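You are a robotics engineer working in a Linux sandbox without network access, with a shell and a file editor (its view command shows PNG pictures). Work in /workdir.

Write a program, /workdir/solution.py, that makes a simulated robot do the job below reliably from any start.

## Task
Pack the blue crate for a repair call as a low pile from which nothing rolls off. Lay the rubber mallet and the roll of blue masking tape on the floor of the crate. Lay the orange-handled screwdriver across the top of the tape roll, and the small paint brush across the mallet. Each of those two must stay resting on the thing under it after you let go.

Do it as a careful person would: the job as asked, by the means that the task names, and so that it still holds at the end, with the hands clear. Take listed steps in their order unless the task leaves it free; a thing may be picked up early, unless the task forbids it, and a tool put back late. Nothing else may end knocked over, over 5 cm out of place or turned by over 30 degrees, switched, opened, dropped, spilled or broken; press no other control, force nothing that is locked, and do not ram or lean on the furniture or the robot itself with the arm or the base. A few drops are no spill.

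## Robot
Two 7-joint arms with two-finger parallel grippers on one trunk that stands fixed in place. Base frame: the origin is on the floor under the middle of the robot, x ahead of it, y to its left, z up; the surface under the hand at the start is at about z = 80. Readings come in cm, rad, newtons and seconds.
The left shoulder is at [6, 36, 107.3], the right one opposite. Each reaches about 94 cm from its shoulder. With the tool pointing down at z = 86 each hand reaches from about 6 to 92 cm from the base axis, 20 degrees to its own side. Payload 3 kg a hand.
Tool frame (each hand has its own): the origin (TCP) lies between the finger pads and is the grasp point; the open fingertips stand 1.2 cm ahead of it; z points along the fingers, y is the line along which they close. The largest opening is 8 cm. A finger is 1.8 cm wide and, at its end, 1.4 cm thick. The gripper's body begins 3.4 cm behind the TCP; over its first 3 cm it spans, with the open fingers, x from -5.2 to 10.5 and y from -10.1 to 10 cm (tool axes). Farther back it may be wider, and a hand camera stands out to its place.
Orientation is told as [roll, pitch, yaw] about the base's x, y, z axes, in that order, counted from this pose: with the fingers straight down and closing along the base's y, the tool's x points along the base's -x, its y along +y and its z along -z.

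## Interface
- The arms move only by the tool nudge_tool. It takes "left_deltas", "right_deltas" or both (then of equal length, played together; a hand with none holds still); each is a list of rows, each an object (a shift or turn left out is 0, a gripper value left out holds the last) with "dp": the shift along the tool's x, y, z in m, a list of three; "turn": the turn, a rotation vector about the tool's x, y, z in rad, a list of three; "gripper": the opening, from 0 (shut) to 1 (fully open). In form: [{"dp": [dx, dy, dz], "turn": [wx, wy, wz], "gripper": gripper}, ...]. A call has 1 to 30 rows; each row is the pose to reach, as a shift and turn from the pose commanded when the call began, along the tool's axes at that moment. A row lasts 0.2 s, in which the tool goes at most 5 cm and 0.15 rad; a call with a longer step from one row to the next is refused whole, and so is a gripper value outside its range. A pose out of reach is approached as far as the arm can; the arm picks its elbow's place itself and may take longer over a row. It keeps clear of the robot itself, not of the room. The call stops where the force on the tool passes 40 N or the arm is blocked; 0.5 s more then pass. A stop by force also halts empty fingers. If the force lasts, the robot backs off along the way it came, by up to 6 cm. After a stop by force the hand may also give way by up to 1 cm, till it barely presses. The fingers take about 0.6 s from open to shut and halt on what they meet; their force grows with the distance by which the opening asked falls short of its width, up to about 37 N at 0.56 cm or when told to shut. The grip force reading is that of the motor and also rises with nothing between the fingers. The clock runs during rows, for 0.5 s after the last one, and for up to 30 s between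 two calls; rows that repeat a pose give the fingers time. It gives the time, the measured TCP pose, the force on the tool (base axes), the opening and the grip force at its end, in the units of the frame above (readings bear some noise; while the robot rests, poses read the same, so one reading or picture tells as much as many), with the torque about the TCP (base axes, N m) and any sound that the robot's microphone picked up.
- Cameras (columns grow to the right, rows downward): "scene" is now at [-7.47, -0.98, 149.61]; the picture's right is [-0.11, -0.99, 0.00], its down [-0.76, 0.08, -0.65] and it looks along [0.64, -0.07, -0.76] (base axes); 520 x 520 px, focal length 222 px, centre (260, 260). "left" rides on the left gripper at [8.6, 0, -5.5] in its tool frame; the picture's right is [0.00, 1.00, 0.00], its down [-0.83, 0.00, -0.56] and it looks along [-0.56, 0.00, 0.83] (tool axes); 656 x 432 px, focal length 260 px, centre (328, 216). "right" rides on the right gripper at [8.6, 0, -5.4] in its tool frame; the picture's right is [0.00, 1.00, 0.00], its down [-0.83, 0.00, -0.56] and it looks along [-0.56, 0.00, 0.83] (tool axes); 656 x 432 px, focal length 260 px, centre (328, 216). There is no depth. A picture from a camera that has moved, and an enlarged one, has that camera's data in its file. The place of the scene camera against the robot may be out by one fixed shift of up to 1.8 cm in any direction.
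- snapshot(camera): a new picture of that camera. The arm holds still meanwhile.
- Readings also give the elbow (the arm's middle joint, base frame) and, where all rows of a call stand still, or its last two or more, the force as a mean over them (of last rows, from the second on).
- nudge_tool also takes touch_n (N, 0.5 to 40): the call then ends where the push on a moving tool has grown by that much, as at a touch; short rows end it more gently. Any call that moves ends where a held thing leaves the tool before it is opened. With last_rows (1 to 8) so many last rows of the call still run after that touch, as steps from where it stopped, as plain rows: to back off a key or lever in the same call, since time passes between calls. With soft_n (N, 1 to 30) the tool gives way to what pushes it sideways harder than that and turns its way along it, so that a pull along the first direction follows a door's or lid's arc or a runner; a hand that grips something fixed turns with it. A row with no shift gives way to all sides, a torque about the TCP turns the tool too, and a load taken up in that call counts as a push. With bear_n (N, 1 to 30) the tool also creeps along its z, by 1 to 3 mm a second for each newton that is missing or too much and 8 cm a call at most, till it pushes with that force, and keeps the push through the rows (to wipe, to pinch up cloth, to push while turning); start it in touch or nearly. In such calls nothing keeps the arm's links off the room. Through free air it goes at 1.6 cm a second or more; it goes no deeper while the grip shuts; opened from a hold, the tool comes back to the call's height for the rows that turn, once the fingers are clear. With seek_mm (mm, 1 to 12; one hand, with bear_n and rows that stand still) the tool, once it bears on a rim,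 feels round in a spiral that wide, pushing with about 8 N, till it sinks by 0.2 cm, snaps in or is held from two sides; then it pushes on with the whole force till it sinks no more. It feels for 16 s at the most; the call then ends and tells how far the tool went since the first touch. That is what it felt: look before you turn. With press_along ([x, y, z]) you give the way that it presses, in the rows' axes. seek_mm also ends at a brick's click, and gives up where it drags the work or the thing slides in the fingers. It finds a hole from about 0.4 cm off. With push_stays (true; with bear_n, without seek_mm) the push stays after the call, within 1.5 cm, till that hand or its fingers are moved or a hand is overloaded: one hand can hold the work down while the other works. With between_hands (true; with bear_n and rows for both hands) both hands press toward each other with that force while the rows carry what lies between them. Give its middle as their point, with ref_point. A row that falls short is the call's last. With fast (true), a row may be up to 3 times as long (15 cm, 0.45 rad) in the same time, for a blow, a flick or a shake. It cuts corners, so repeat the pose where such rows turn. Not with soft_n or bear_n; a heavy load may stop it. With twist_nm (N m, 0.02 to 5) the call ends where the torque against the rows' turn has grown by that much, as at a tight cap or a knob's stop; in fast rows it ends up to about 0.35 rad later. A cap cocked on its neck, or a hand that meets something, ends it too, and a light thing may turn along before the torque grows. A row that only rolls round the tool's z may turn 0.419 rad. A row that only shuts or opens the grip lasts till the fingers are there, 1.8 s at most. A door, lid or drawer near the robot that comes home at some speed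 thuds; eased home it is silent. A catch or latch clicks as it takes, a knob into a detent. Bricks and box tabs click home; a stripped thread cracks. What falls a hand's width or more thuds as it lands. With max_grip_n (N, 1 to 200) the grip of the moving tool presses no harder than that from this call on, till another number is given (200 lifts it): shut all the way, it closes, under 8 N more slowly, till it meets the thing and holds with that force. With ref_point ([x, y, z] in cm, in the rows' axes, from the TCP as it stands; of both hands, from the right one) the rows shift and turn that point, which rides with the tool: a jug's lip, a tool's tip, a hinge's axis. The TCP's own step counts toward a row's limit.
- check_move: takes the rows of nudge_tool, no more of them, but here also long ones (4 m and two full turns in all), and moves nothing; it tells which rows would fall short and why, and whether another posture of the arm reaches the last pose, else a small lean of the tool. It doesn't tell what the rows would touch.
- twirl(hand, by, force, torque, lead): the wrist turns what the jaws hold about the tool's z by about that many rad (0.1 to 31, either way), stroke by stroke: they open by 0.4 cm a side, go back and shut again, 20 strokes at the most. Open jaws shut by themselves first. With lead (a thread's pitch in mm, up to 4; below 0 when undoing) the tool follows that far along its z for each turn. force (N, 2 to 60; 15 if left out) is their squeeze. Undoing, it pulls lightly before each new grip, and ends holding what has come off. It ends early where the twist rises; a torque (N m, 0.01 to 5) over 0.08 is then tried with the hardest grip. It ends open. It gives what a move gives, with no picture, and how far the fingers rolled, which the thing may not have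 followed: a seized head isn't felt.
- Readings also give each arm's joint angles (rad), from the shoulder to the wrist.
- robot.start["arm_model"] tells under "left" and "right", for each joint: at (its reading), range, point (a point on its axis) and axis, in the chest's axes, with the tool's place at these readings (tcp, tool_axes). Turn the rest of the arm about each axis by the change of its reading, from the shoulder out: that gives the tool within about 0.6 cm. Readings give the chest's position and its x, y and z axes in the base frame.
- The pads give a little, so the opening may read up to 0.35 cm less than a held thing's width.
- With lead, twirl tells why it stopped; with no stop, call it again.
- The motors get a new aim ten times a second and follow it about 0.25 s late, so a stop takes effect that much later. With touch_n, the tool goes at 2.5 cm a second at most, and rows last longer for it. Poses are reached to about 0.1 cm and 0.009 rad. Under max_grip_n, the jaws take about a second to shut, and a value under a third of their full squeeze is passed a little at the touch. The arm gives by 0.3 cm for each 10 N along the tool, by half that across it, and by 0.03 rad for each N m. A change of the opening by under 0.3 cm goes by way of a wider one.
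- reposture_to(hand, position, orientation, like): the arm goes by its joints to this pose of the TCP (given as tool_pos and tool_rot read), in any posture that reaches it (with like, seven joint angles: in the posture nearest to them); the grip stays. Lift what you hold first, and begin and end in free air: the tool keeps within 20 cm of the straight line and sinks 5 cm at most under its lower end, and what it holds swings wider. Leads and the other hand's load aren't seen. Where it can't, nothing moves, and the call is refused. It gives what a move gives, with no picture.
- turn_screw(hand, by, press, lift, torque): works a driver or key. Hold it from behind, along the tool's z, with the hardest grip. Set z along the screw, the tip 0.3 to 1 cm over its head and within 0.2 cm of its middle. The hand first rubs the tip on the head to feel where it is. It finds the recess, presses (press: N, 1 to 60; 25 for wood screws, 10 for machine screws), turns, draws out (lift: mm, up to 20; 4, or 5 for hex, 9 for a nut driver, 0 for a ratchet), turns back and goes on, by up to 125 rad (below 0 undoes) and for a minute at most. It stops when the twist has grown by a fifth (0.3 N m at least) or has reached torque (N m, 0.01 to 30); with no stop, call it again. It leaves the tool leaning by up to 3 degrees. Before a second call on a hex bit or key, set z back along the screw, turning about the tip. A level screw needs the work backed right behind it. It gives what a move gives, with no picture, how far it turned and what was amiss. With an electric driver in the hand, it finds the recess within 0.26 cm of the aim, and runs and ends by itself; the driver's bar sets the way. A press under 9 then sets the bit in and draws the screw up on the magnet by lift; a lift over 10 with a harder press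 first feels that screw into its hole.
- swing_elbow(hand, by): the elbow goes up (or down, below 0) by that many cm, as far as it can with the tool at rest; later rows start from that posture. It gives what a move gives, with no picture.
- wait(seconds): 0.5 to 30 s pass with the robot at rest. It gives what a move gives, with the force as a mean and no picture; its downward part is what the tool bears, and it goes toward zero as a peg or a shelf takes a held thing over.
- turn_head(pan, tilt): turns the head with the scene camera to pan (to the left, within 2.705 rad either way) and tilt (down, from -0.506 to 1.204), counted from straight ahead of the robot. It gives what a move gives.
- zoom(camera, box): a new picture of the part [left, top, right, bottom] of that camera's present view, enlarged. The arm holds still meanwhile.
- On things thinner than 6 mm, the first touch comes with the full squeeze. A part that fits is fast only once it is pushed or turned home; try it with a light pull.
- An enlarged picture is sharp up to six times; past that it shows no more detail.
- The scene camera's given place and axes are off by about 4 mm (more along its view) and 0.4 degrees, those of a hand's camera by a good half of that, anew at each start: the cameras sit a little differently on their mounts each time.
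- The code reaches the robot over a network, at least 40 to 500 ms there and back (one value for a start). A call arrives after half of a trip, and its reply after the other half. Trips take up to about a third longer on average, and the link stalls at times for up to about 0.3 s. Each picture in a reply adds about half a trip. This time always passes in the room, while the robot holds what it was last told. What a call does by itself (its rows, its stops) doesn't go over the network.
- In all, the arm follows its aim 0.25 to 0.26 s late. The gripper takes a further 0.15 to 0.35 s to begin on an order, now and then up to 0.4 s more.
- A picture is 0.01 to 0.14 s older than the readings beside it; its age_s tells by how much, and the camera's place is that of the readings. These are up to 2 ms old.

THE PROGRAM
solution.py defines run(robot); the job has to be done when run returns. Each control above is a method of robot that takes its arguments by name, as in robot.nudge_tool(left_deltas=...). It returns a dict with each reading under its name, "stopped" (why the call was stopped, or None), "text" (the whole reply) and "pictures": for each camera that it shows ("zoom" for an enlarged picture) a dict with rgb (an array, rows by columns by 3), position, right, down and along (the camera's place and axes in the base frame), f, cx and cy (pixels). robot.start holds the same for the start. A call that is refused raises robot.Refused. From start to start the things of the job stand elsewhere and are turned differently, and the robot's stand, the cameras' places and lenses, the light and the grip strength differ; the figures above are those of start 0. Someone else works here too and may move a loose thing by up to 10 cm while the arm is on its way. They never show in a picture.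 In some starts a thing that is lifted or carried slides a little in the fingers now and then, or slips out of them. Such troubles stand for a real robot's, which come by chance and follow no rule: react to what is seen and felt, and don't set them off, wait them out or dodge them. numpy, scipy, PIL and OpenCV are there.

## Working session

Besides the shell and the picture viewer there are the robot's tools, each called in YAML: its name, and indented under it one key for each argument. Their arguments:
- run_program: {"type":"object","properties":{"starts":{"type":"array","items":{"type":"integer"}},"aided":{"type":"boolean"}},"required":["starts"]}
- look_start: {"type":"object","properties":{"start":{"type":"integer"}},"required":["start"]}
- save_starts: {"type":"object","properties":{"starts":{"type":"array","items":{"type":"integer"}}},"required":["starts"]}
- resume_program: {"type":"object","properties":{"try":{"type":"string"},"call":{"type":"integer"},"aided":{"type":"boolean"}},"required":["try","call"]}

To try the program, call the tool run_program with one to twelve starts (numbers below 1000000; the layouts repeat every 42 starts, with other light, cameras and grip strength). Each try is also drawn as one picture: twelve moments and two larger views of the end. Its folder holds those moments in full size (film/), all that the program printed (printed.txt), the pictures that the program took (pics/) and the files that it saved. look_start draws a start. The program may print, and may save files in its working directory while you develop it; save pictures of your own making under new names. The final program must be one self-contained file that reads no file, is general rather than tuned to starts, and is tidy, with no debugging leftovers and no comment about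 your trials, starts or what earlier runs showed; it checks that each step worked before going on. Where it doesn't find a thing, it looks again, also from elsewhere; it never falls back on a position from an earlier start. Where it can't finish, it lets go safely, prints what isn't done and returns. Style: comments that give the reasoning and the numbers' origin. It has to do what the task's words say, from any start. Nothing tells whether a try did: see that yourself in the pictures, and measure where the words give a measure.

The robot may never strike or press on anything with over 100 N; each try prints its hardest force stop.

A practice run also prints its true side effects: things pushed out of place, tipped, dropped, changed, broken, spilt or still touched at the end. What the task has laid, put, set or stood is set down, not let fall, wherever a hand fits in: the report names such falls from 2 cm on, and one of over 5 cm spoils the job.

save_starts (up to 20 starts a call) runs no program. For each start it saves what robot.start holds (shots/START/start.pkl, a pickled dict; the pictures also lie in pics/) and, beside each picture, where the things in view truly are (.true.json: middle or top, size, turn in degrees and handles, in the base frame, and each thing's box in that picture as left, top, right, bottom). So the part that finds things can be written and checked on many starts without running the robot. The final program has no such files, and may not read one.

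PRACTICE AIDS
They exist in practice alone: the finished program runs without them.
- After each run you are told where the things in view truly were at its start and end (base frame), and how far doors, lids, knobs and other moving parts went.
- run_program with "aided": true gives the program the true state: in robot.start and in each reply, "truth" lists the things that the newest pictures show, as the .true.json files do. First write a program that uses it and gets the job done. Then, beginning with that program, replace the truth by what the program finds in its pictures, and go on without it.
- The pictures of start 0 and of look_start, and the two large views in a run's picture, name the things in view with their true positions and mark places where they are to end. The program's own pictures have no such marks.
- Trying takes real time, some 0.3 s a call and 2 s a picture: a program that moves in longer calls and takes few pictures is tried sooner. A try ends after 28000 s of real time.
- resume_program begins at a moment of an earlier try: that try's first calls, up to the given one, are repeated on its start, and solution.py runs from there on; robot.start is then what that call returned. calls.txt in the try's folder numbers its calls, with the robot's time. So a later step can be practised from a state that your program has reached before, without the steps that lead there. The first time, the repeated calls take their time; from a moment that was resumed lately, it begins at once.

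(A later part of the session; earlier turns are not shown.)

```bash
cd /workdir/dev; sed -n 262,278p p3_plan.py; echo ------; sed -n 1,300p p4_job.py
```

```text
    def stops(self, thing, avoiding=None):
        """Free poses in which the thing could be put down for a while; if it is to make way for
        another, on the table and a hand's width from that."""
        spots = self.spots(4.0, 3.0)
        index, turn = combos(np.arange(len(spots)), np.arange(1 if thing is self.tape else 12) * np.pi / 6)
        x, y, z = spots[index].T
        stops = thing.lying(x, y, yaw_of(thing.pose) + turn, z)
        bars = [(a, b, radius + 8.0 * (other is avoiding), top)
                for other in self.known(but=thing) for a, b, radius, top in bars_at(other.bars, other.pose)]
        return stops[(self.free_space(thing, stops, bars) > 2.5) & ((z == TABLE_Z) | (avoiding is None))]

    def ceiling(self, held):
        """The highest point on the table, but for the pile. A mallet that leans on the crate stands up to z = 108."""
        tops = [bar[3] for other in self.known(but=held) for bar in bars_at(other.bars, other.pose)]
        return max(tops + [108.0 if self.mallet.pose is None else RIM_Z])

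------
# -------------------------------------------------------------------------------------- moving

ELBOW_UP = [0.0, 0.0, 0.0, 2.0, 0.0, 1.0, 0.0]  # joint angles


class Arm:
    """One arm with its hand and camera."""

    def __init__(self, robot, side):
        self.robot, self.side = robot, side
        self.name = 'left' if side == 1 else 'right'
        self.thing = None  # what it holds,
        self.held = None   # the tool's pose in that thing's frame,
        self.width = 0.0   # and how wide the thing is there
        self.read(robot.start)

    def read(self, reply):
        self.tool = pose(*reply[f'{self.name}_tool_pos'], *reply[f'{self.name}_tool_rot'][::-1]) @ DOWN
        self.opening = reply[f'{self.name}_opening']
        self.reply = reply

    def crooked(self):
        """Over many moves the elbow drifts sideways (joint 3), until the shoulder runs into its stop."""
        return abs(self.reply[f'{self.name}_joint angles'][2]) > 0.6

    def straighten(self):
        position, orientation = (self.reply[f'{self.name}_tool_{part}'] for part in ('pos', 'rot'))
        self.read(self.robot.reposture_to(hand=self.name, position=position, orientation=orientation, like=ELBOW_UP))

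    def play(self, rows, **options):
        reply = self.robot.nudge_tool(**{f'{self.name}_deltas': rows}, **options)
        self.read(reply)
        return reply['stopped']

    def follow(self, path, step=3.0, **options):
        """Go through the poses in rows of at most `step` cm; returns why the arm stopped early, or None."""
        poses, last = [], self.tool
        for goal in path:
            count = max(np.linalg.norm(goal[:3, 3] - last[:3, 3]) / step, angle_between(goal, last) / min(0.12, 0.04 * step + 0.02))
            if count > 0.5 or goal is path[-1] or len(path) == 1:
                poses += list(blend(last, goal, np.linspace(0, 1, int(count) + 2)[1:]))
                last = goal
        for first in range(0, len(poses), 30):
            if np.linalg.norm(poses[first][:3, 3] - self.tool[:3, 3]) > 4.9 or angle_between(poses[first], self.tool) > 0.148:
                return 'fell short'
            rows = [{'dp': (move[:3, 3] / 100).tolist(), 'turn': Rotation.from_matrix(move[:3, :3]).as_rotvec().tolist()}
                    for move in inverse(self.tool) @ np.array(poses[first:first + 30])]
            stopped = self.play(rows, **options)
            if stopped:
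                return stopped
        return None

    def feel(self, goal, touch_n=4.0, step=0.5):
        """Go straight to the goal, slowly, unless something is touched; returns whether it was."""
        return bool(self.follow([goal], step, touch_n=touch_n))

    def grip(self, opening):
        self.play([{'gripper': float(np.clip(opening / 8.0, 0, 1))}])

    def holding(self):
        return abs(self.opening - self.width) < min(0.5 + 0.1 * self.width, 0.55 * self.width)

    def let_go(self):
        self.grip(self.opening + RELEASE)
        self.thing = None

    def look(self):
        return View(self.robot.snapshot(camera=self.name)['pictures'][self.name], self.tool, self.opening)


# ----------------------------------------------------------------------------------------- job

# How far a fit may stray from its first guess: along, then about, the thing's x, y and z.
LYING = (3.0, 3.0, 0.12, 0.02, 0.04, 0.4)
LOOSE = (3.0, 3.0, 0.8, 0.15, 0.3, 0.4)
LEANING = (0.5, 1.0, 0.3, 0.15, 0.05, 0.1)
RESTING = (3.0, 3.0, 0.2, 0.08, 0.3, 0.4)
MOST_MOVES = 40  # four will do if nothing goes wrong


class Setback(Exception):
    """A step did not work; the job looks again and plans anew."""


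class Unfinished(Exception):
    """The job cannot be done."""


class Job:
    def __init__(self, robot):
        self.robot = robot
        self.arms = {side: Arm(robot, side) for side in SIDES}
        self.room = Room()
        self.side = -1  # of the arm at work
        self.mirror = None
        self.balance_point = Brush.balance
        self.laid = set()  # things last set down at their goal, not dropped there
        self.handled = set()
        self.layings = dict.fromkeys(self.room.things, 0)

    # ---- getting about

    def travel(self, arm, goal, exactly=True):
        """Go through free air to the goal, or else to the nearest pose to it that is safe."""
        if arm.tool[2, 3] < HOVER_Z - 1.0:
            self.rise(arm)
        load = np.zeros((0, 4)) if arm.thing is None else np.c_[apply(inverse(arm.held), arm.thing.balls), arm.thing.radii]
        path = list(self.room.free_path(arm.side, arm.tool, goal, load, self.room.ceiling(arm.thing))) + ([goal] if exactly else [])
        stopped = arm.follow(path, 4.0 if arm.thing is None else 3.0)
        self.check_hold(arm)
        if stopped or exactly and np.linalg.norm(goal[:3, 3] - arm.tool[:3, 3]) > 2.5:
            raise self.failure(goal, f'the {arm.name} arm did not get where it was sent')

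    def rise(self, arm):
        """Straight up: gently while among the things, and no further if the hand catches on something."""
        clear = raised(arm.tool, 3.0)
        caught = arm.feel(clear, 12.0) or arm.follow([hover_over(clear)], 1.5)
        self.check_hold(arm)
        if caught:
            raise Setback(f'the {arm.name} hand caught on something as it rose')

    def park(self, arm):
        """Beside the table, clear of the other arm's work."""
        spot = pose(36.0, 58.0 * arm.side, 114.0) @ DOWN
        if gap(arm.tool, spot) > 2.0:
            self.travel(arm, spot, exactly=False)
        if arm.crooked():
            arm.straighten()

    def take_arm(self, side):
        self.side = side
        self.park(self.arms[-side])
        if self.arms[side].crooked():
            self.park(self.arms[side])
        return self.arms[side]

    def check_hold(self, arm):
        if arm.thing is not None and not arm.holding():
            thing, arm.thing = arm.thing, None
            thing.pose = None
            raise Setback(f'the {thing.name} slipped out of the fingers')

    # ---- seeing

    def survey(self):
        """Look at the table from high over its left, right and middle; find its edges, crate and things."""
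        views = []
        for side, y in ((1, 30.0), (-1, -46.0)):
            arm = self.arms[side]
            arm.grip(8.0)
            self.travel(arm, pose(54.0, y, 118.0) @ DOWN)
            views.append(arm.look())
        room = self.room
        room.near, room.right, room.left, room.pile_front, room.pile_end = measure_table(*views)
        arm = self.take_arm(-1)
        middle = (room.near + room.pile_front) / 2 - 2.0, (room.right + room.left) / 2
        self.travel(arm, pose(middle[0] - 15.0, middle[1], 126.0) @ DOWN, exactly=False)
        views.append(arm.look())
        rough = fit_crate(views, pose(*middle, FLOOR_Z), np.radians(np.arange(0, 180, 1.5)), 26.0, 0.4)[0]
        room.crate = refine_crate(views, rough)
        for thing in room.things:
            fits = [fit for view in views for fit in self.search([self.unexplained(view, thing)], thing)]
            self.accept(thing, fits)

    def recheck_crate(self, view):
        """From high over it: follow the crate if it has been moved, and what it holds with it."""
        room, before = self.room, self.room.crate
        still = fit_crate([view], before, np.radians([-1.5, 0, 1.5]), 1.2, 0.4)[1]
        moved, score = fit_crate([view], before, np.radians(np.arange(-36, 37, 1.5)), 12.0, 0.4)
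        if score > max(1.5 * still, 0.25):
            inside = [thing for thing in room.things if room.holds(thing)]
            room.crate = refine_crate([view], moved)
            for thing in inside:
                thing.pose = room.crate @ inverse(before) @ thing.pose
        else:  # one view is no better than all those before it
            room.crate = blend(before, refine_crate([view], before), [0.5])[0]

    def unexplained(self, view, thing):
        return without(view, self.room.known(but=thing))

    def fit_near(self, views, thing, about):
        """The best fit close to this pose. On top of another thing it may have tipped."""
        if self.room.lies_flat(thing, about):
            flat = thing.lying(*about[:2, 3], yaw_of(about), self.room.surface(about))
            return refine(views, thing, flat, flat, LYING)
        x, y, yaw, pitch = combos(np.arange(-1.5, 1.6, 0.5), np.arange(-1.0, 1.1, 0.5), (-0.12, 0, 0.12),
                                  np.arange(-0.45, 0.46, 0.15))
        guesses = likeliest(views, thing, about @ pose(x, y, 0, yaw, pitch), 2, about)
        return max((refine(views, thing, guess, about, RESTING) for guess in guesses), key=merit)

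    def search(self, views, thing, near=None):
        """Fits for the thing anywhere in the last view, or within 18 cm of the pose `near`."""
        room, view, fits = self.room, views[-1], []
        spots = room.spots(0.5, -3.0)
        if near is not None:
            spots = spots[np.linalg.norm(spots[:, :2] - apply(near, [(thing.key, 0, 0)])[:, :2], axis=1) < 18.0]
        for guess in likeliest([view], thing, lying_at(view, thing, spots), 3):
            fit = refine([view], thing, guess, guess, LYING)
            # If it lies on something it is nearer the camera, on the same line of sight.
            sight = view.eye - fit.pose[:3, 3]
            lift = room.rest(thing, fit.pose, view.present)[2, 3] - fit.pose[2, 3]
            rest = room.rest(thing, shifted(fit.pose, sight * lift / sight[2]), view.present)
            fits.append(self.fit_near(views, thing, rest) if len(views) > 1 or not room.lies_flat(thing, rest) else fit)
        if thing.foot and thing in self.handled:  # once handled, it may have fallen across the rim
            spots = spots[(spots[:, :2] - spots[:1, :2]) % 1.0 @ [1, 1] < 0.1]
            for guess in likeliest([view], thing, leaning_at(view, thing, spots, room.crate), 2):
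                fits.append(refine(views, thing, guess, guess, LEANING))
        return [fit for fit in fits if fit.share > 0.5 / len(views)]

    def accept(self, thing, fits, least=0.42):
        """Take the best fit as the thing's pose if it is good; in full view true things score 0.5 and more."""
        best = max(fits, key=merit, default=None)
        good = best is not None and best.quality > 0.45 and merit(best) > least
        if good:
            thing.pose = best.pose
        return good

    def track(self, views, thing):
        """Find the thing near where it is thought to be; returns False if the views show that it is gone."""
        views = [self.unexplained(view, thing) for view in views]
        best = self.fit_near(views, thing, thing.pose)
        if best.share < (0.35 if best.quality > 0.62 else 0.15):  # too little is in view to know better
            return True
        if best.quality < 0.62:
            # It may have been moved, or lean against something; either must fit clearly better.
            moved = [fit for fit in self.search(views, thing, thing.pose) if merit(fit) > max(merit(best) + 0.05, 0.42)]
            best = max([best] + moved, key=merit)
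            aslant = max((refine(views, thing, guess, guess, LOOSE) for guess in thing.tipped(best.pose)), key=merit)
            sunk = aslant.pose[2, 3] < self.room.rest(thing, aslant.pose, views[-1].present)[2, 3] - 0.7
            best = aslant if aslant.quality > best.quality + 0.12 and not sunk else best
        return self.accept(thing, [best], 0.28)

    def look_down(self, arm, where, turn=0.0):
        """A picture of this place, with the camera toward the shoulder unless turned. From z = 112
        the middle of the free view lies 7 cm past the hand."""
        bearing = np.arctan2(where[1, 3] - 36.0 * arm.side, where[0, 3] - 6.0)
        self.travel(arm, pose(*where[:2, 3], 112.0, bearing + turn) @ pose(-7.0) @ DOWN, exactly=False)
        return arm.look()

    def find(self, thing):
        """Look for a lost thing: first over the crate, then from all over the table."""
        room = self.room
        xs, ys = combos((room.near + 14.0, room.near + 36.0), np.linspace(room.right + 10.0, room.left - 10.0, 4))
        places = [room.crate] + sorted(pose(xs, ys), key=lambda p: min(gap(p, arm.tool) for arm in self.arms.values()))
        fits = []
        for turn in (0.0, -1.5):
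            for place in places:
                arm = self.take_arm(1 if place[1, 3] > 5.0 else -1)
                arm.grip(8.0)
                view = self.look_down(arm, place, turn * arm.side)
                if place is places[0]:
                    self.recheck_crate(view)
                view = self.unexplained(view, thing)
                found = self.search([view], thing)
                fits += found + [refine([view], thing, fit.pose, fit.pose, LOOSE) for fit in found if fit.quality < 0.6]
                if max(map(merit, fits), default=0) > 0.6:
                    break
            if self.accept(thing, fits):
                return
        raise Unfinished(f'the {thing.name} is nowhere to be seen')

    def see_held(self, arm, view):
        """Measure how the thing sits in the fingers, where it may have slid or swung."""
        thing, last = arm.thing, arm.tool @ inverse(arm.held)
        sideways = np.linalg.norm(np.cross(unit(view.eye - arm.tool[:3, 3]), last[:3, 0]))
        slide = thing.slide * np.clip((sideways - 0.3) / 0.2, 0.1, 1.0)  # seen end-on, a slide does not show
        x, pitch = combos(np.linspace(-2, 2, 13) * slide, np.arange(-0.6, 0.61, 0.1))
        swings = last @ pose(*arm.held[:3, 3]) @ pose(x, pitch=pitch) @ pose(*-arm.held[:3, 3])
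        guess = likeliest([view], thing, swings, 1, last)[0]
        spread = (slide, 0.3, 0.15, 0.04, 0.2, 0.04)  # between flat pads it can only slide and swing
        stayed, slid = (refine([view], thing, p, p, spread, apply(inverse(p), [arm.tool[:3, 3]])[0]) for p in (last, guess))
        fit = slid if slid.quality > stayed.quality + 0.15 else stayed
        thing.pose = fit.pose if fit.quality > 0.4 else last
        arm.held = inverse(thing.pose) @ arm.tool

    # ---- handling

    def failure(self, tool, reason):
        """A setback that is put down to this tool pose."""
        self.room.failures.append(tool)
        return Setback(reason)

    def come_down(self, arm, thing, tool, opening):
        """Bring the hand to 5 cm over a tool pose planned for the thing, looking on the way.

        Returns the small level move that the looks call for.
        """
        planned = thing.pose
        self.travel(arm, hover_over(tool))
        arm.grip(opening)
        for close in (False, True):
            view = arm.look()
            if not self.track([view], thing):
                thing.pose = None
                raise Setback(f'the {thing.name} is not where it was')
            change = thing.moved_from(planned)
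            if gap(thing.pose, planned) > 2.0 or abs(yaw_of(change)) > 0.15 or abs(thing.pose[2, 3] - planned[2, 3]) > 0.8:
                raise Setback(f'the {thing.name} lies elsewhere now')
            if self.room.hand_cost(arm.side, (change @ tool)[None], opening, self.room.others(thing), slack=1.0)[0] >= IMPOSSIBLE:
                raise self.failure(tool, f'there is less room for the hand at the {thing.name} than it seemed')
```

```bash
cd /workdir/dev; sed -n 300,600p p4_job.py
```

```text
                raise self.failure(tool, f'there is less room for the hand at the {thing.name} than it seemed')
            if not close and (arm.follow([change @ hover_over(tool)]) or arm.feel(raised(change @ tool, 5.0))):
                raise self.failure(tool, f'the hand touched something over the {thing.name}')
        return change

    def pick(self, arm, thing, plan):
        change = self.come_down(arm, thing, plan.tool, plan.opening)
        tool = change @ plan.tool
        if arm.feel(raised(tool, 3.5)) or arm.feel(tool, 3.0, 0.35):
            if arm.tool[2, 3] > tool[2, 3] + 3.0:
                raise self.failure(tool, f'the hand touched something on its way down to the {thing.name}')
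            arm.follow([raised(arm.tool, 0.2)])  # the fingertips met what it lies on
        arm.grip(0.0)
        arm.width = plan.width
        if not arm.holding():
            arm.grip(plan.opening)
            raise self.failure(tool, f'the fingers missed the {thing.name}')
        self.laid.discard(thing)
        higher = max(0.0, arm.tool[2, 3] - tool[2, 3] - 0.5)  # than it seemed, since it was caught all the same
        arm.thing, arm.width, arm.held = thing, arm.opening, inverse(raised(change @ plan.gripped, higher)) @ arm.tool

    def aim(self, arm, goals, costs, now=None):
        """The tool's and the held thing's pose at the best of the goals."""
        cost, tool, goal = self.room.places(arm.side, arm.thing, goals, costs, arm.held[None], arm.width, 0.7, now)
        if cost[0] >= IMPOSSIBLE:
            raise Setback(f'the {arm.thing.name} cannot be put there as it is held')
        return tool[0], goal[0]

    def put(self, arm, goals_now, final):
        """Carry the held thing to the best of the goals, lower it until it bears, and let go."""
        thing, room = arm.thing, self.room
        support = thing.support if final else None
        self.rise(arm)
        self.see_held(arm, arm.look())  # it must not hang lower than reckoned as it crosses the rim
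        tool, goal = self.aim(arm, *goals_now())
        for _ in range(3):
            self.travel(arm, hover_over(tool))
            view = arm.look()
            self.see_held(arm, view)
            self.see_below(view, support)
            tool, goal = self.aim(arm, *goals_now(), arm.tool)
            if gap(tool, arm.tool) < 2.0 and angle_between(tool, arm.tool) < 0.12:
                break
        else:
            raise Setback(f'the {thing.name} does not stay still in the fingers')
        # If it sits otherwise in the fingers than it seems it touches early; that will do for a stop.
        leeway = 1.5 if final else 4.0
        if arm.follow([hover_over(tool)]) or arm.feel(raised(tool, leeway + 1.0)):
            self.check_hold(arm)
            raise self.failure(tool, f'the {thing.name} or the hand touched something on the way down')
        view = arm.look()
        self.see_held(arm, view)
        goal = self.see_below(view, support) @ goal
        self.touch_down(arm, goal, leeway)
        thing.pose = arm.tool @ inverse(arm.held)
        if support is room.mallet:
            self.balance(arm)
        arm.let_go()
        thing.pose = pose(*thing.pose[:3, 3], yaw_of(thing.pose), pitch_of(thing.pose))

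    def see_below(self, view, support):
        """Look at the support past the held thing; returns the small move by which it was off."""
        if support is None:
            return np.eye(4)
        before = support.pose
        fit = refine([self.unexplained(view, support)], support, before, before, (0.5, 0.5, 0.05, 0.01, 0.01, 0.03))
        if fit.quality < 0.25 and fit.share > 0.4:
            support.pose = None
            raise Setback(f'the {support.name} is not where it was laid')
        support.pose = fit.pose
        return support.moved_from(before)

    def touch_down(self, arm, goal, leeway):
        """Lower the held thing onto its goal, in rows so short that it meets it with a few newtons."""
        thing, tool = arm.thing, goal @ arm.held
        early = arm.feel(raised(tool, 1.2)) and arm.tool[2, 3] > tool[2, 3] + leeway
        touched = not early and arm.feel(raised(tool, -leeway), thing.touch_n, 0.06 * thing.touch_n)
        self.check_hold(arm)
        if not touched:
            raise self.failure(tool, f'the {thing.name} did not come down where it should')

    def balance(self, arm):
        """With the brush touching the shaft both are at one depth, so the camera's own error cancels:
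        measure where the shaft crosses under it, and slide it until that is its centre of mass."""
        brush, mallet = arm.thing, self.room.mallet
        for _ in range(4):
            view = arm.look()
            self.see_below(view, mallet)
            height = apply(mallet.pose, [(crossing(brush.pose, mallet.pose)[1], 0, BRUSH_RISE)])[0, 2]
            guess = raised(brush.pose, height - brush.pose[2, 3])
            brush.pose = refine([view], brush, guess, guess, (0.5, 0.3, 0.03, 0.03, 0.1, 0.04)).pose
            error = self.balance_point - crossing(brush.pose, mallet.pose)[0]
            if abs(error) < 0.08:
                return
            shift = -np.clip(error, -1.0, 1.0) * brush.pose[:3, 0] * [1, 1, 0]
            arm.follow([shifted(arm.tool, shift)])
            brush.pose = shifted(brush.pose, shift)

    def drag(self, arm, stop):
        """Slide the held thing over the surface to the stop, or until it meets something, and let go."""
        thing = arm.thing
        arm.feel(raised(stop @ arm.held, 0.1), 12.0)
        thing.pose = arm.tool @ inverse(arm.held)
        arm.let_go()

    def stroke(self, arm, thing, plan):
        change = self.come_down(arm, thing, plan.start, 0.0)
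        start, end = change @ plan.start, change @ plan.end
        if arm.feel(raised(start, 3.0)):
            raise self.failure(start, f'the hand touched something over the {thing.name}')
        pressing = arm.feel(raised(start, -0.2), 2.0, 0.2)
        end[2, 3] += arm.tool[2, 3] - start[2, 3]
        if pressing:
            arm.follow([end], 0.35, bear_n=thing.stroke_n, press_along=(-arm.tool[2, :3]).tolist())
        else:
            arm.feel(end, 15.0, 0.4)
        thing.pose = change @ plan.result

    def look_back(self, arm, thing):
        """Rise from the thing just left, and see how it lies."""
        self.rise(arm)
        arm.grip(8.0)
        views = [arm.look()]
        if self.room.holds(thing):  # a second view, from the side, shows heights and slopes
            views.append(self.look_down(arm, thing.pose))
            self.recheck_crate(views[-1])
        elif tilt_of(arm.tool) > 0.3:  # a leaning hand looks past it
            views = [self.look_down(arm, thing.pose)]
        beside = [other for other in self.room.known(but=thing) if other not in self.laid and apart(thing, other) < 2.0]
        for seen in (*beside, thing):  # it may have pushed its neighbours along
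            if not self.track(views, seen):
                seen.pose = None

    # ---- the whole

    def goals(self, thing):
        """Mallet and tape go where the floor plan says, the others onto them as they lie."""
        bases = self.room.mallet, self.room.tape
        floor = [base.pose if thing.support and base in self.laid and base.pose is not None else planned
                 for base, planned in zip(bases, floor_plan(self.room, self.mirror))]
        return goals_for(self.room, thing, *floor)

    def in_place(self, thing):
        room, where = self.room, thing.pose
        if thing not in self.laid or not room.holds(thing) or thing.support and not room.holds(thing.support):
            return False
        if thing.support and where[2, 3] < FLOOR_Z + 2.2:
            return False
        if thing is room.screwdriver:
            # It stays with the tape's middle under x = -5.2 to -1.5; from 0.33 rad on its tip is on the floor.
            x, y, _ = apply(inverse(pose(*where[:3, 3], yaw_of(where))), [room.tape.pose[:3, 3]])[0]
            return -6.0 < x < -0.7 and abs(y) < 2.0 and -0.12 < pitch_of(where) < 0.28
        if thing is room.brush:  # from 0.4 rad on an end rests on the floor
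            on_brush, on_mallet = crossing(where, room.mallet.pose)
            level = abs(pitch_of(where)) < 0.3 or self.layings[thing] >= 4
            return abs(on_brush - thing.balance) < 2.0 and -6.0 < on_mallet < 8.0 and level
        # Far off its plan it would leave too little room for the rest, unless its load is on it already.
        later = self.laid.intersection(room.things[room.things.index(thing) + 1:])
        astray = thing.astray(self.goals(thing)[0][0])
        good_enough = any(other.support is thing for other in later) or self.layings[thing] >= 3
        return room.lies_flat(thing, where) and (astray < (3.5 if later else 2.0) or good_enough)

    def next_move(self):
        """The thing to move next, and how: the first that is not in place, but before it any that lies
        astray in the crate, and before that whatever blocks it."""
        room, undone = self.room, self.undone()
        thing = ([thing for thing in undone if room.holds(thing)] or undone[:1])[-1]
        goals = self.goals(thing)

        def plan():
            return plan_move(room, thing, *goals, ready=thing is undone[0])

        move = plan()
        other = blocker(room, thing, move, plan)
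        if other is not None:
            other = next((load for load in self.laid if load.support is other and load is not thing), other)
            aside = plan_stopover(room, other, *self.goals(other), room.stops(other, avoiding=thing))
            if cost_of(aside) < IMPOSSIBLE:
                return other, aside
        if move is None:
            thing.pose = None  # it may lie otherwise than it seemed
            raise Setback(f'the {thing.name} lies where neither hand can get at it')
        return thing, move

    def advance(self):
        """Make one move toward the finished pile, and see what came of it."""
        thing, plan = self.next_move()
        arm, before = self.take_arm(plan.side), thing.pose
        self.handled.add(thing)
        if isinstance(plan, Stroke):
            self.stroke(arm, thing, plan)
        else:
            self.pick(arm, thing, plan)
            if plan.stop is None:
                self.put(arm, lambda: self.goals(thing), final=True)
                self.laid.add(thing)
                self.layings[thing] += 1
            elif plan.firm:
                self.put(arm, lambda: (plan.stop[None], np.zeros(1)), final=False)
            else:
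                self.drag(arm, plan.stop)
        self.look_back(arm, thing)
        if isinstance(plan, Stroke) and thing.pose is not None and thing.astray(before) < 1.0:
            raise self.failure(plan.start, f'the {thing.name} did not follow the stroke')
        if thing is self.room.brush and thing in self.laid and thing.pose is not None and abs(pitch_of(thing.pose)) > 0.3:
            self.balance_point += 0.2 * np.sign(pitch_of(thing.pose))  # next time, the shaft goes toward the end that sank

    def free_hands(self):
        """After a setback: put what is held down on a free spot, and rise."""
        for arm in self.arms.values():
            if arm.thing is not None:
                thing = arm.thing
                thing.pose = arm.tool @ inverse(arm.held)
                stops = self.room.stops(thing)
                costs = 0.05 * gap(stops, arm.tool) + 3.0 * (self.room.surface(stops) > TABLE_Z)
                self.put(arm, lambda: (stops, costs), final=False)
                self.look_back(arm, thing)
            elif arm.tool[2, 3] < HOVER_Z - 1.0:
                self.rise(arm)

    def inspect(self):
        """A last look at the whole pile, from two sides."""
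        arm = self.take_arm(-1)
        views = [self.look_down(arm, self.room.crate, turn) for turn in (1.2, 0.0)]
        self.recheck_crate(views[-1])
        for thing in self.room.things:
            if not self.track(views, thing):
                thing.pose = None

    def undone(self):
        return [thing for thing in self.room.things if not self.in_place(thing)]

    def pack(self):
        self.survey()
        room, failures = self.room, 0
        for _ in range(MOST_MOVES):
            try:
                self.free_hands()
                if len(room.failures) > failures:  # the crate may no longer stand where it was seen
                    failures = len(room.failures)
                    self.recheck_crate(self.look_down(self.take_arm(self.side), room.crate))
                for thing in room.things:
                    if thing.pose is None:
                        self.find(thing)
                if not self.layings[room.mallet]:
                    self.mirror = best_mirror(room)
                if self.undone():
                    self.advance()
                if not self.undone():
                    self.inspect()
                    if not self.undone():
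                        return
            except Setback as setback:
                print(f'Trying again: {setback}.')
        raise Unfinished('too many setbacks')

    def leave(self):
        """Set down whatever is still held, and take both hands clear."""
        for arm in self.arms.values():
            try:
                if arm.thing is not None:
                    arm.feel(raised(arm.tool, TABLE_Z - arm.tool[2, 3]))
                    arm.let_go()
                self.park(arm)
            except (Setback, self.robot.Refused) as reason:
                print(f'The {arm.name} arm stays where it is: {reason}.')


def crossing(brush, mallet):
    """Where the two long axes cross, seen from above: as x of the brush and as x of the mallet."""
    return np.linalg.lstsq(np.c_[brush[:2, 0], -mallet[:2, 0]], mallet[:2, 3] - brush[:2, 3], rcond=None)[0]


def run(robot):
    job = Job(robot)
    try:
        job.pack()
        print('Packed: mallet and tape on the floor of the crate, screwdriver on the tape, brush on the mallet.')
    except (Unfinished, Setback, robot.Refused) as reason:
        left = job.room.things if job.mirror is None else job.undone()
        print(f"Not finished: {reason}. Not in place: {', '.join(thing.name for thing in left)}.")
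    job.leave()
```

```bash
cd /workdir/dev; cat p2_vision.py
```

```text
# -------------------------------------------------------------------------------------- vision

def soft(value, width):
    return 0.5 + 0.5 * np.tanh(value / width)


class View:
    """A hand camera's picture as soft colour classes, with the hand itself masked out."""

    def __init__(self, picture, tool, opening):
        self.eye = np.array(picture['position'], float)
        self.axes = np.array([picture['right'], picture['down'], picture['along']], float)
        self.f = picture['f']
        self.centre = np.array([picture['cx'], picture['cy']]) - 0.5  # array indices are pixel middles
        rgb = cv2.GaussianBlur(np.asarray(picture['rgb'], np.float32), (0, 0), 0.6)
        r, g, b = cv2.split(rgb)
        self.shade = np.log(g + 10)
        # Warmth reads about -0.3 on blue (and on the green floor, by the second term), 0 on black,
        # 0.15 on wood and 0.3 on yellow and orange, whatever the brightness; limits lie halfway.
        green = np.maximum(0, g - np.maximum(r, b)) / (g + 10)
        warmth = (r - b) / (r + b + 20) - green
        solid = soft(warmth + 0.12, 0.07)
        self.blue = (1 - solid) * (green < 0.05) * soft(b - 75, 15)  # lit blue: table, crate and tape
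        light = np.maximum(soft(g - 135, 30), soft(warmth - 0.13, 0.05))
        vivid = soft(warmth - 0.18, 0.06)
        red = soft((r - g) / (r + g + 20) - 0.11, 0.04)
        self.classes = np.stack([1 - solid, solid * (1 - light), solid * light,
                                 vivid * (1 - red), vivid * red, solid, soft(0.09 - warmth, 0.06), 0.5 + 0 * solid])
        a = opening / 2
        finger = np.r_[corners((-1.05, 1.05), (a - 0.15, a + 1.6), (1.35, -0.8)),
                       corners((-1.4, 1.4), (a + 0.1, a + 3.1), (-3.6,))]
        mask = np.ones(r.shape, np.uint8)
        for piece in (finger, finger * [1, -1, 1], corners((-5.2, 2.3), (-10.1, 10.1), (-3.4,))):
            hull = cv2.convexHull(self.project(apply(tool, piece)).astype(np.int32))
            cv2.fillConvexPoly(mask, hull, 0)
        mask[[0, 1, -2, -1], :] = mask[:, [0, 1, -2, -1]] = 0  # what falls outside is clipped to the border
        self.open = mask.astype(np.float32)

    def project(self, points):
        q = (points - self.eye) @ self.axes.T
        return self.centre + self.f * q[..., :2] / np.maximum(q[..., 2:], 1e-3)

    def pixels(self, points):
        """Row and column for each point, kept inside the picture."""
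        at = self.project(points)
        return np.clip(at[..., 1], 0, self.open.shape[0] - 1), np.clip(at[..., 0], 0, self.open.shape[1] - 1)

    def sample(self, image, points):
        """The image, and whether the room is in view there, at a grid of points."""
        row, col = (v.astype(np.float32) for v in self.pixels(points))
        return cv2.remap(image, col, row, cv2.INTER_LINEAR), cv2.remap(self.open, col, row, cv2.INTER_LINEAR) > 0.99


class Outline:
    """The borders between a thing's colours as seen from `eye`, all in the thing's frame."""

    def __init__(self, thing, eye, spacing=0.35):
        self.eye = eye
        self.cones = []  # nearest piece last, so that it covers the others
        points, normals, inside = [], [], []
        for colour, piece in sorted(thing.pieces, key=lambda p: -np.linalg.norm(p[1].mean(0) - eye)):
            ahead = unit(piece.mean(0) - eye)
            side = unit(np.cross(ahead, [0.6, 0.8, 0.05]))
            rays = piece - eye
            flat = rays @ np.array([side, np.cross(ahead, side)]).T / np.maximum(rays @ ahead, 0.1)[:, None]
            start = piece[cv2.convexHull(flat.astype(np.float32), returnPoints=False)[:, 0]]
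            end = np.roll(start, -1, axis=0)
            planes = unit(np.cross(start - eye, end - eye))
            planes *= -np.sign(planes @ ahead)[:, None]
            self.cones.append((colour, planes))
            walked = np.r_[0, np.cumsum(np.linalg.norm(end - start, axis=1))]
            along = np.arange(spacing / 2, walked[-1], spacing)
            edge = np.searchsorted(walked, along) - 1
            points.append(start[edge] + unit(end - start)[edge] * (along - walked[edge])[:, None])
            normals.append(planes[edge])
            inside.append(np.full(len(edge), colour))
        points, normals, inside = map(np.concatenate, (points, normals, inside))
        outside = self.colour_at(points + 0.15 * normals)
        keep = (self.colour_at(points - 0.15 * normals) == inside) & (outside != inside)
        keep &= (inside != ANY) & (outside != ANY) & (inside != SHINY) & ((inside != SOLID) | (outside == BACK))
        self.points, self.normals, self.inside, self.outside = points[keep], normals[keep], inside[keep], outside[keep]

    def colour_at(self, points):
        colour = np.full(len(points), BACK)
        for piece_colour, planes in self.cones:
            colour[((points - self.eye) @ planes.T).max(1) < 0] = piece_colour
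        return colour

    def probes(self, stride):
        """Points on both sides of the borders, the colour due at each, and weights that sum to 1."""
        points = np.concatenate([(self.points + d * self.normals)[k % stride::stride]
                                 for k, d in enumerate((-0.7, -0.17, 0.35, 0.8))])
        colour = self.colour_at(points)
        points, colour = points[colour != ANY], colour[colour != ANY]
        weight = 1 / np.sqrt(np.bincount(colour)[colour])  # small coloured parts tell the most
        back = (colour == BACK) | (colour == SHINY)
        weight[back] *= weight[~back].sum() / weight[back].sum()  # so that bare table scores nothing
        return points, colour, weight / weight.sum()


def agreement(view, poses, probes):
    """For each pose: how well the colours fit (-1 to 1; unseen probes add 0) and the share in view."""
    points, colour, weight = probes
    scores, shares = [], []
    for chunk in np.array_split(poses, len(poses) // 1500 + 1):
        row, col = (np.rint(v).astype(np.intp) for v in view.pixels(apply(chunk, points)))
        seen = view.open[row, col]
        scores.append((seen * (2 * view.classes[colour, row, col] - 1)) @ weight)
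        shares.append(seen @ weight)
    return np.concatenate(scores), np.concatenate(shares)


def outline_in(view, thing, where):
    return Outline(thing, apply(inverse(where), [view.eye])[0])


Fit = namedtuple('Fit', 'pose quality share')  # how well the part in view fits (up to 1); the share in view


def fit_of(views, thing, where):
    """Two views disagree by the camera's own error, so then each may shift the thing by 0.25 cm."""
    play = corners((0, -0.25, 0.25), (0, -0.25, 0.25), (0,))[:1 if len(views) == 1 else 9]
    poses = shifted(np.tile(where, (len(play), 1, 1)), play)
    score = share = 0.0
    for view in views:
        scores, shares = agreement(view, poses, outline_in(view, thing, where).probes(1))
        score, share = score + scores.max(), share + shares[scores.argmax()]
    return Fit(where, score / max(share, 1e-3), share / len(views))


def without(view, things):
    """The view with those of the things masked out that it shows where they are thought to be, since
    parts of them could pass for another. Its list `present` leaves out the things that it shows gone."""
    masked, cover = copy.copy(view), np.zeros(view.open.shape, np.uint8)
    fits = {thing: fit_of([view], thing, thing.pose) for thing in things}
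    masked.present = [thing for thing, fit in fits.items() if fit.quality > 0.25 or fit.share < 0.4]
    for thing, fit in fits.items():
        if fit.quality > 0.25 and not isinstance(thing, Tape):  # the tape's thin ring passes for nothing else
            for _, piece in thing.pieces:
                points = apply(thing.pose, piece)
                hull = cv2.convexHull(view.project(points).astype(np.int32))
                margin = 0.6 * view.f / np.linalg.norm(points.mean(0) - view.eye)  # for the pose's error
                cv2.polylines(cv2.fillConvexPoly(cover, hull, 1), [hull], True, 1, int(2 * margin) + 1)
    masked.open = view.open * (1 - cv2.dilate(cover * (view.classes[SOLID] > 0.4), np.ones((3, 3))))
    return masked


def border_misses(view, thing, where, reach):
    """Points and normals of the outline, how far the nearest colour border is from each, and weights."""
    outline = outline_in(view, thing, where)
    offsets = np.arange(-reach - 0.3, reach + 0.31, 0.05)
    row, col = view.pixels(apply(where, outline.points[:, None] + offsets[:, None] * outline.normals[:, None]))
    inner, outer = (ndimage.map_coordinates(view.classes, [colour[:, None] + 0 * row, row, col], order=1)
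                    for colour in (outline.inside, outline.outside))
    seen = ndimage.minimum_filter1d(view.open[row.astype(np.intp), col.astype(np.intp)], 9, axis=1)
    step = -seen * ndimage.gaussian_filter1d(inner - outer, 2.0, order=1, axis=1)
    peak = np.argmax(step * np.exp(-0.5 * (offsets / reach) ** 2), axis=1)
    near = np.maximum(step, 0) * (np.abs(offsets - offsets[peak, None]) < 0.26)
    miss = near ** 2 @ offsets / ((near ** 2).sum(1) + 1e-9)
    # A clean border sums to 2. Neighbouring points share their errors, so each counts as good to 0.25 cm.
    weight = seen[:, len(offsets) // 2] * (near.sum(1) / 2 / 0.25) ** 2
    return outline.points, outline.normals, miss, weight


def refine(views, thing, where, prior, spread, pivot=(0.0, 0.0, 0.0)):
    """Slide the outline onto the colour borders near it (least squares, stray borders weighted down).

    `spread` tells how far the pose may be from `prior`: along, then about, the thing's x, y and z
    at its point `pivot`.
    """
    stiffness, centre = np.diag(np.asarray(spread, float) ** -2), pose(*pivot)
    for reach in (1.2, 0.8, 0.5, 0.5, 0.3, 0.3):
        borders = [border_misses(view, thing, where, reach) for view in views]
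        points, normals, miss, trust = map(np.concatenate, zip(*borders))
        slope = np.c_[normals, np.cross(points - pivot, normals)]
        off = inverse(prior @ centre) @ where @ centre
        off = np.r_[off[:3, 3], Rotation.from_matrix(off[:3, :3]).as_rotvec()]
        move = np.zeros(6)
        for scale in (reach / 2, reach / 3, reach / 4):
            weighted = slope.T * trust / (1 + ((miss - slope @ move) / scale) ** 2)
            move = np.linalg.solve(weighted @ slope + stiffness, weighted @ miss - stiffness @ off)
        where = where @ centre @ pose(*move[:3], *move[:2:-1]) @ inverse(centre)
    return fit_of(views, thing, where)


def merit(fit):
    return fit.quality * np.sqrt(fit.share)


def likeliest(views, thing, poses, count, about=None):
    """The few poses, not alike, that fit the colours best. The outline is that of the pose `about`
    which they lie around, or else that from above."""
    if not len(poses):
        return []
    score = 0
    for view in views:
        outline = Outline(thing, np.array([0, 0, 60.0])) if about is None else outline_in(view, thing, about)
        score = score + agreement(view, poses, outline.probes(4))[0]
    best = []
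    for _ in range(count):
        best.append(poses[np.argmax(score)])
        score[(gap(poses, best[-1]) < 1.5) & (angle_between(poses, best[-1]) < 0.25)] = -np.inf
    return best


def occupied(view, spots, height):
    """Each of the spots over which the view is not blue at this height, once for every heading."""
    solid, seen = view.sample(view.classes[SOLID], spots[None] + [0, 0, height])
    spots = spots[seen[0] & (solid[0] > 0.3)]
    index, yaw = combos(np.arange(len(spots)), np.arange(60) * np.pi / 30)
    return spots[index], yaw


def lying_at(view, thing, spots):
    """All ways in which the thing could lie flat with its key spot over one of the spots."""
    spots, yaw = occupied(view, spots, thing.height + 1.0)
    x, y, z = spots.T
    return thing.lying(x - thing.key * np.cos(yaw), y - thing.key * np.sin(yaw), yaw, z)


def leaning_at(view, thing, spots, crate):
    """All ways in which the thing could have its foot on one of the spots and lean on the crate."""
    foot, radius = thing.foot
    feet, yaw = occupied(view, spots, radius)
    steps = np.arange(3.0, np.abs(thing.balls[:, 0] - foot).max() + 1.5, 0.25)
    plan = apply(inverse(crate) @ pose(*feet.T, yaw), np.outer(-np.sign(foot) * steps, (1, 0, 0)))
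    wall = (np.abs(plan[..., :2]) < RIM_OUTER).all(-1) & (np.abs(plan[..., :2]) > RIM_INNER).any(-1)
    run = steps[wall.argmax(1)]
    # It lies on the rim, its axis about 1.5 cm higher, or if it is too short for that ends at the wall.
    slope = np.minimum(np.arctan2(RIM_Z + 1.5 - feet[:, 2] - radius, run), np.arccos(run / steps[-1]))
    return (raised(pose(*feet.T, yaw, np.sign(foot) * slope), radius) @ pose(-foot))[wall.any(1) & (slope > 0.15)]


def rim_scores(view, centre, yaw, span, cell):
    """How well the rim's eight edges fit changes of shade, for crate centres on a square grid."""
    margin = int(round(span / cell))
    half = np.rint((RIM_OUTER + 1.0) / cell).astype(int) + margin
    u, v = np.meshgrid(*(np.arange(-h, h + 1) * cell for h in half), indexing='ij')
    points = apply(pose(*centre, RIM_Z, yaw), np.stack([u, v, 0 * u], -1))
    values, seen = view.sample(np.dstack([view.shade, view.blue]), points)
    lag = max(1, int(round(0.2 / cell)))
    total = 0
    for axis in (0, 1):
        shade, blue, known = (np.swapaxes(m, 0, axis) for m in (values[..., 0], values[..., 1], seen))
        rise = (np.roll(shade, -lag, 0) - np.roll(shade, lag, 0)) * np.roll(known, -lag, 0) * np.roll(known, lag, 0)
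        # Averaging along the wall keeps long straight edges and wipes out slots and clutter.
        rise = np.tanh(ndimage.uniform_filter1d(rise, int(3 / cell), axis=1) / 0.25)
        length = int(2 * RIM_INNER[1 - axis] / cell) | 1
        window = slice(half[1 - axis] - margin, half[1 - axis] + margin + 1)
        signed, plain, foreign = (ndimage.uniform_filter1d(m, length, axis=1)[:, window]
                                  for m in (rise, np.abs(rise), known * (1 - blue)))
        rows = half[axis] + np.arange(-margin, margin + 1)
        score = 0
        for side in (-1, 1):
            outer, inner = side * RIM_OUTER[axis] / cell, side * RIM_INNER[axis] / cell
            # The rim is blue and faces the light, so it is mostly brighter than what lies beside it.
            for line, offset in ((0.3 * plain - 0.7 * side * signed, outer), (0.3 * plain + 0.7 * side * signed, inner),
                                 (-1.5 * foreign, (outer + inner) / 2)):
                score = score + ndimage.shift(line, (-offset, 0), order=1)[rows]
        total = total + np.swapaxes(score, 0, axis)
    return total / 8


def fit_crate(views, about, turns, span, cell, loyalty=0.0):
    """The crate's best pose within `span` and these turns of the pose `about`, and its score.

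    `loyalty` is the score that a move of 1 cm must gain; it holds what the views leave open.
    """
    best = (about, -np.inf)
    for turn in turns:
        score = sum(rim_scores(view, about[:2, 3], yaw_of(about) + turn, span, cell) for view in views)
        u, v = np.meshgrid(*[(np.arange(len(score)) - len(score) // 2) * cell] * 2, indexing='ij')
        score = score - loyalty * (u ** 2 + v ** 2 + (15 * turn) ** 2)
        if score.max() > best[1]:
            best = (about @ pose(yaw=turn) @ pose(u.flat[score.argmax()], v.flat[score.argmax()]), score.max())
    return best


def refine_crate(views, about):
    return fit_crate(views, about, np.radians(np.arange(-2.0, 2.1, 0.5)), 1.6, 0.1, loyalty=0.015)[0]


def measure_table(left, right):
    """The table's near, right and left edge and the pile's front and right end, from two high views."""
    xs, ys = np.arange(35, 125, 0.5), np.arange(-80, 70, 0.5)
    points = np.stack([*np.meshgrid(xs, ys, indexing='ij'), np.full((len(xs), len(ys)), TABLE_Z)], -1)

    def profile(view, image, x_range, y_range, axis):
        """The mean of the image along a strip of the table, for each x (axis 0) or y (axis 1)."""
        value, seen = view.sample(image, points)
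        seen &= ((points[..., :2] >= [x_range[0], y_range[0]]) & (points[..., :2] <= [x_range[1], y_range[1]])).all(-1)
        return (value * seen).sum(1 - axis) / np.maximum(seen.sum(1 - axis), 1)

    def onset(values, places, depth):
        """Where the values step up and stay up for `depth` cm."""
        n = int(2 * depth)
        sums = np.r_[0, np.cumsum(np.r_[np.zeros(n), values, np.zeros(n)])]
        return places[np.argmax((sums[2 * n:] - 2 * sums[n:-n] + sums[:-2 * n])[:len(values)])]

    y_left = onset(profile(left, left.blue, (58, 90), (0, 70), 1)[::-1], ys[::-1], 8)
    y_right = onset(profile(right, right.blue, (58, 90), (-80, -20), 1), ys, 8)
    near = onset(profile(left, left.blue, (35, 80), (y_left - 14, y_left - 2), 0)
                 + profile(right, right.blue, (35, 80), (y_right + 2, y_right + 14), 0), xs, 8)
    front = onset(profile(left, 1 - left.blue, (85, 125), (y_left - 35, y_left - 8), 0), xs, 12)
    end = onset(profile(right, 1 - right.blue, (front + 1, front + 9), (y_right + 2, y_right + 45), 1), ys, 8)
    return near, y_right, y_left, front - 1.0, end - 1.0  # the pile's round parts bulge by about 1 cm
```

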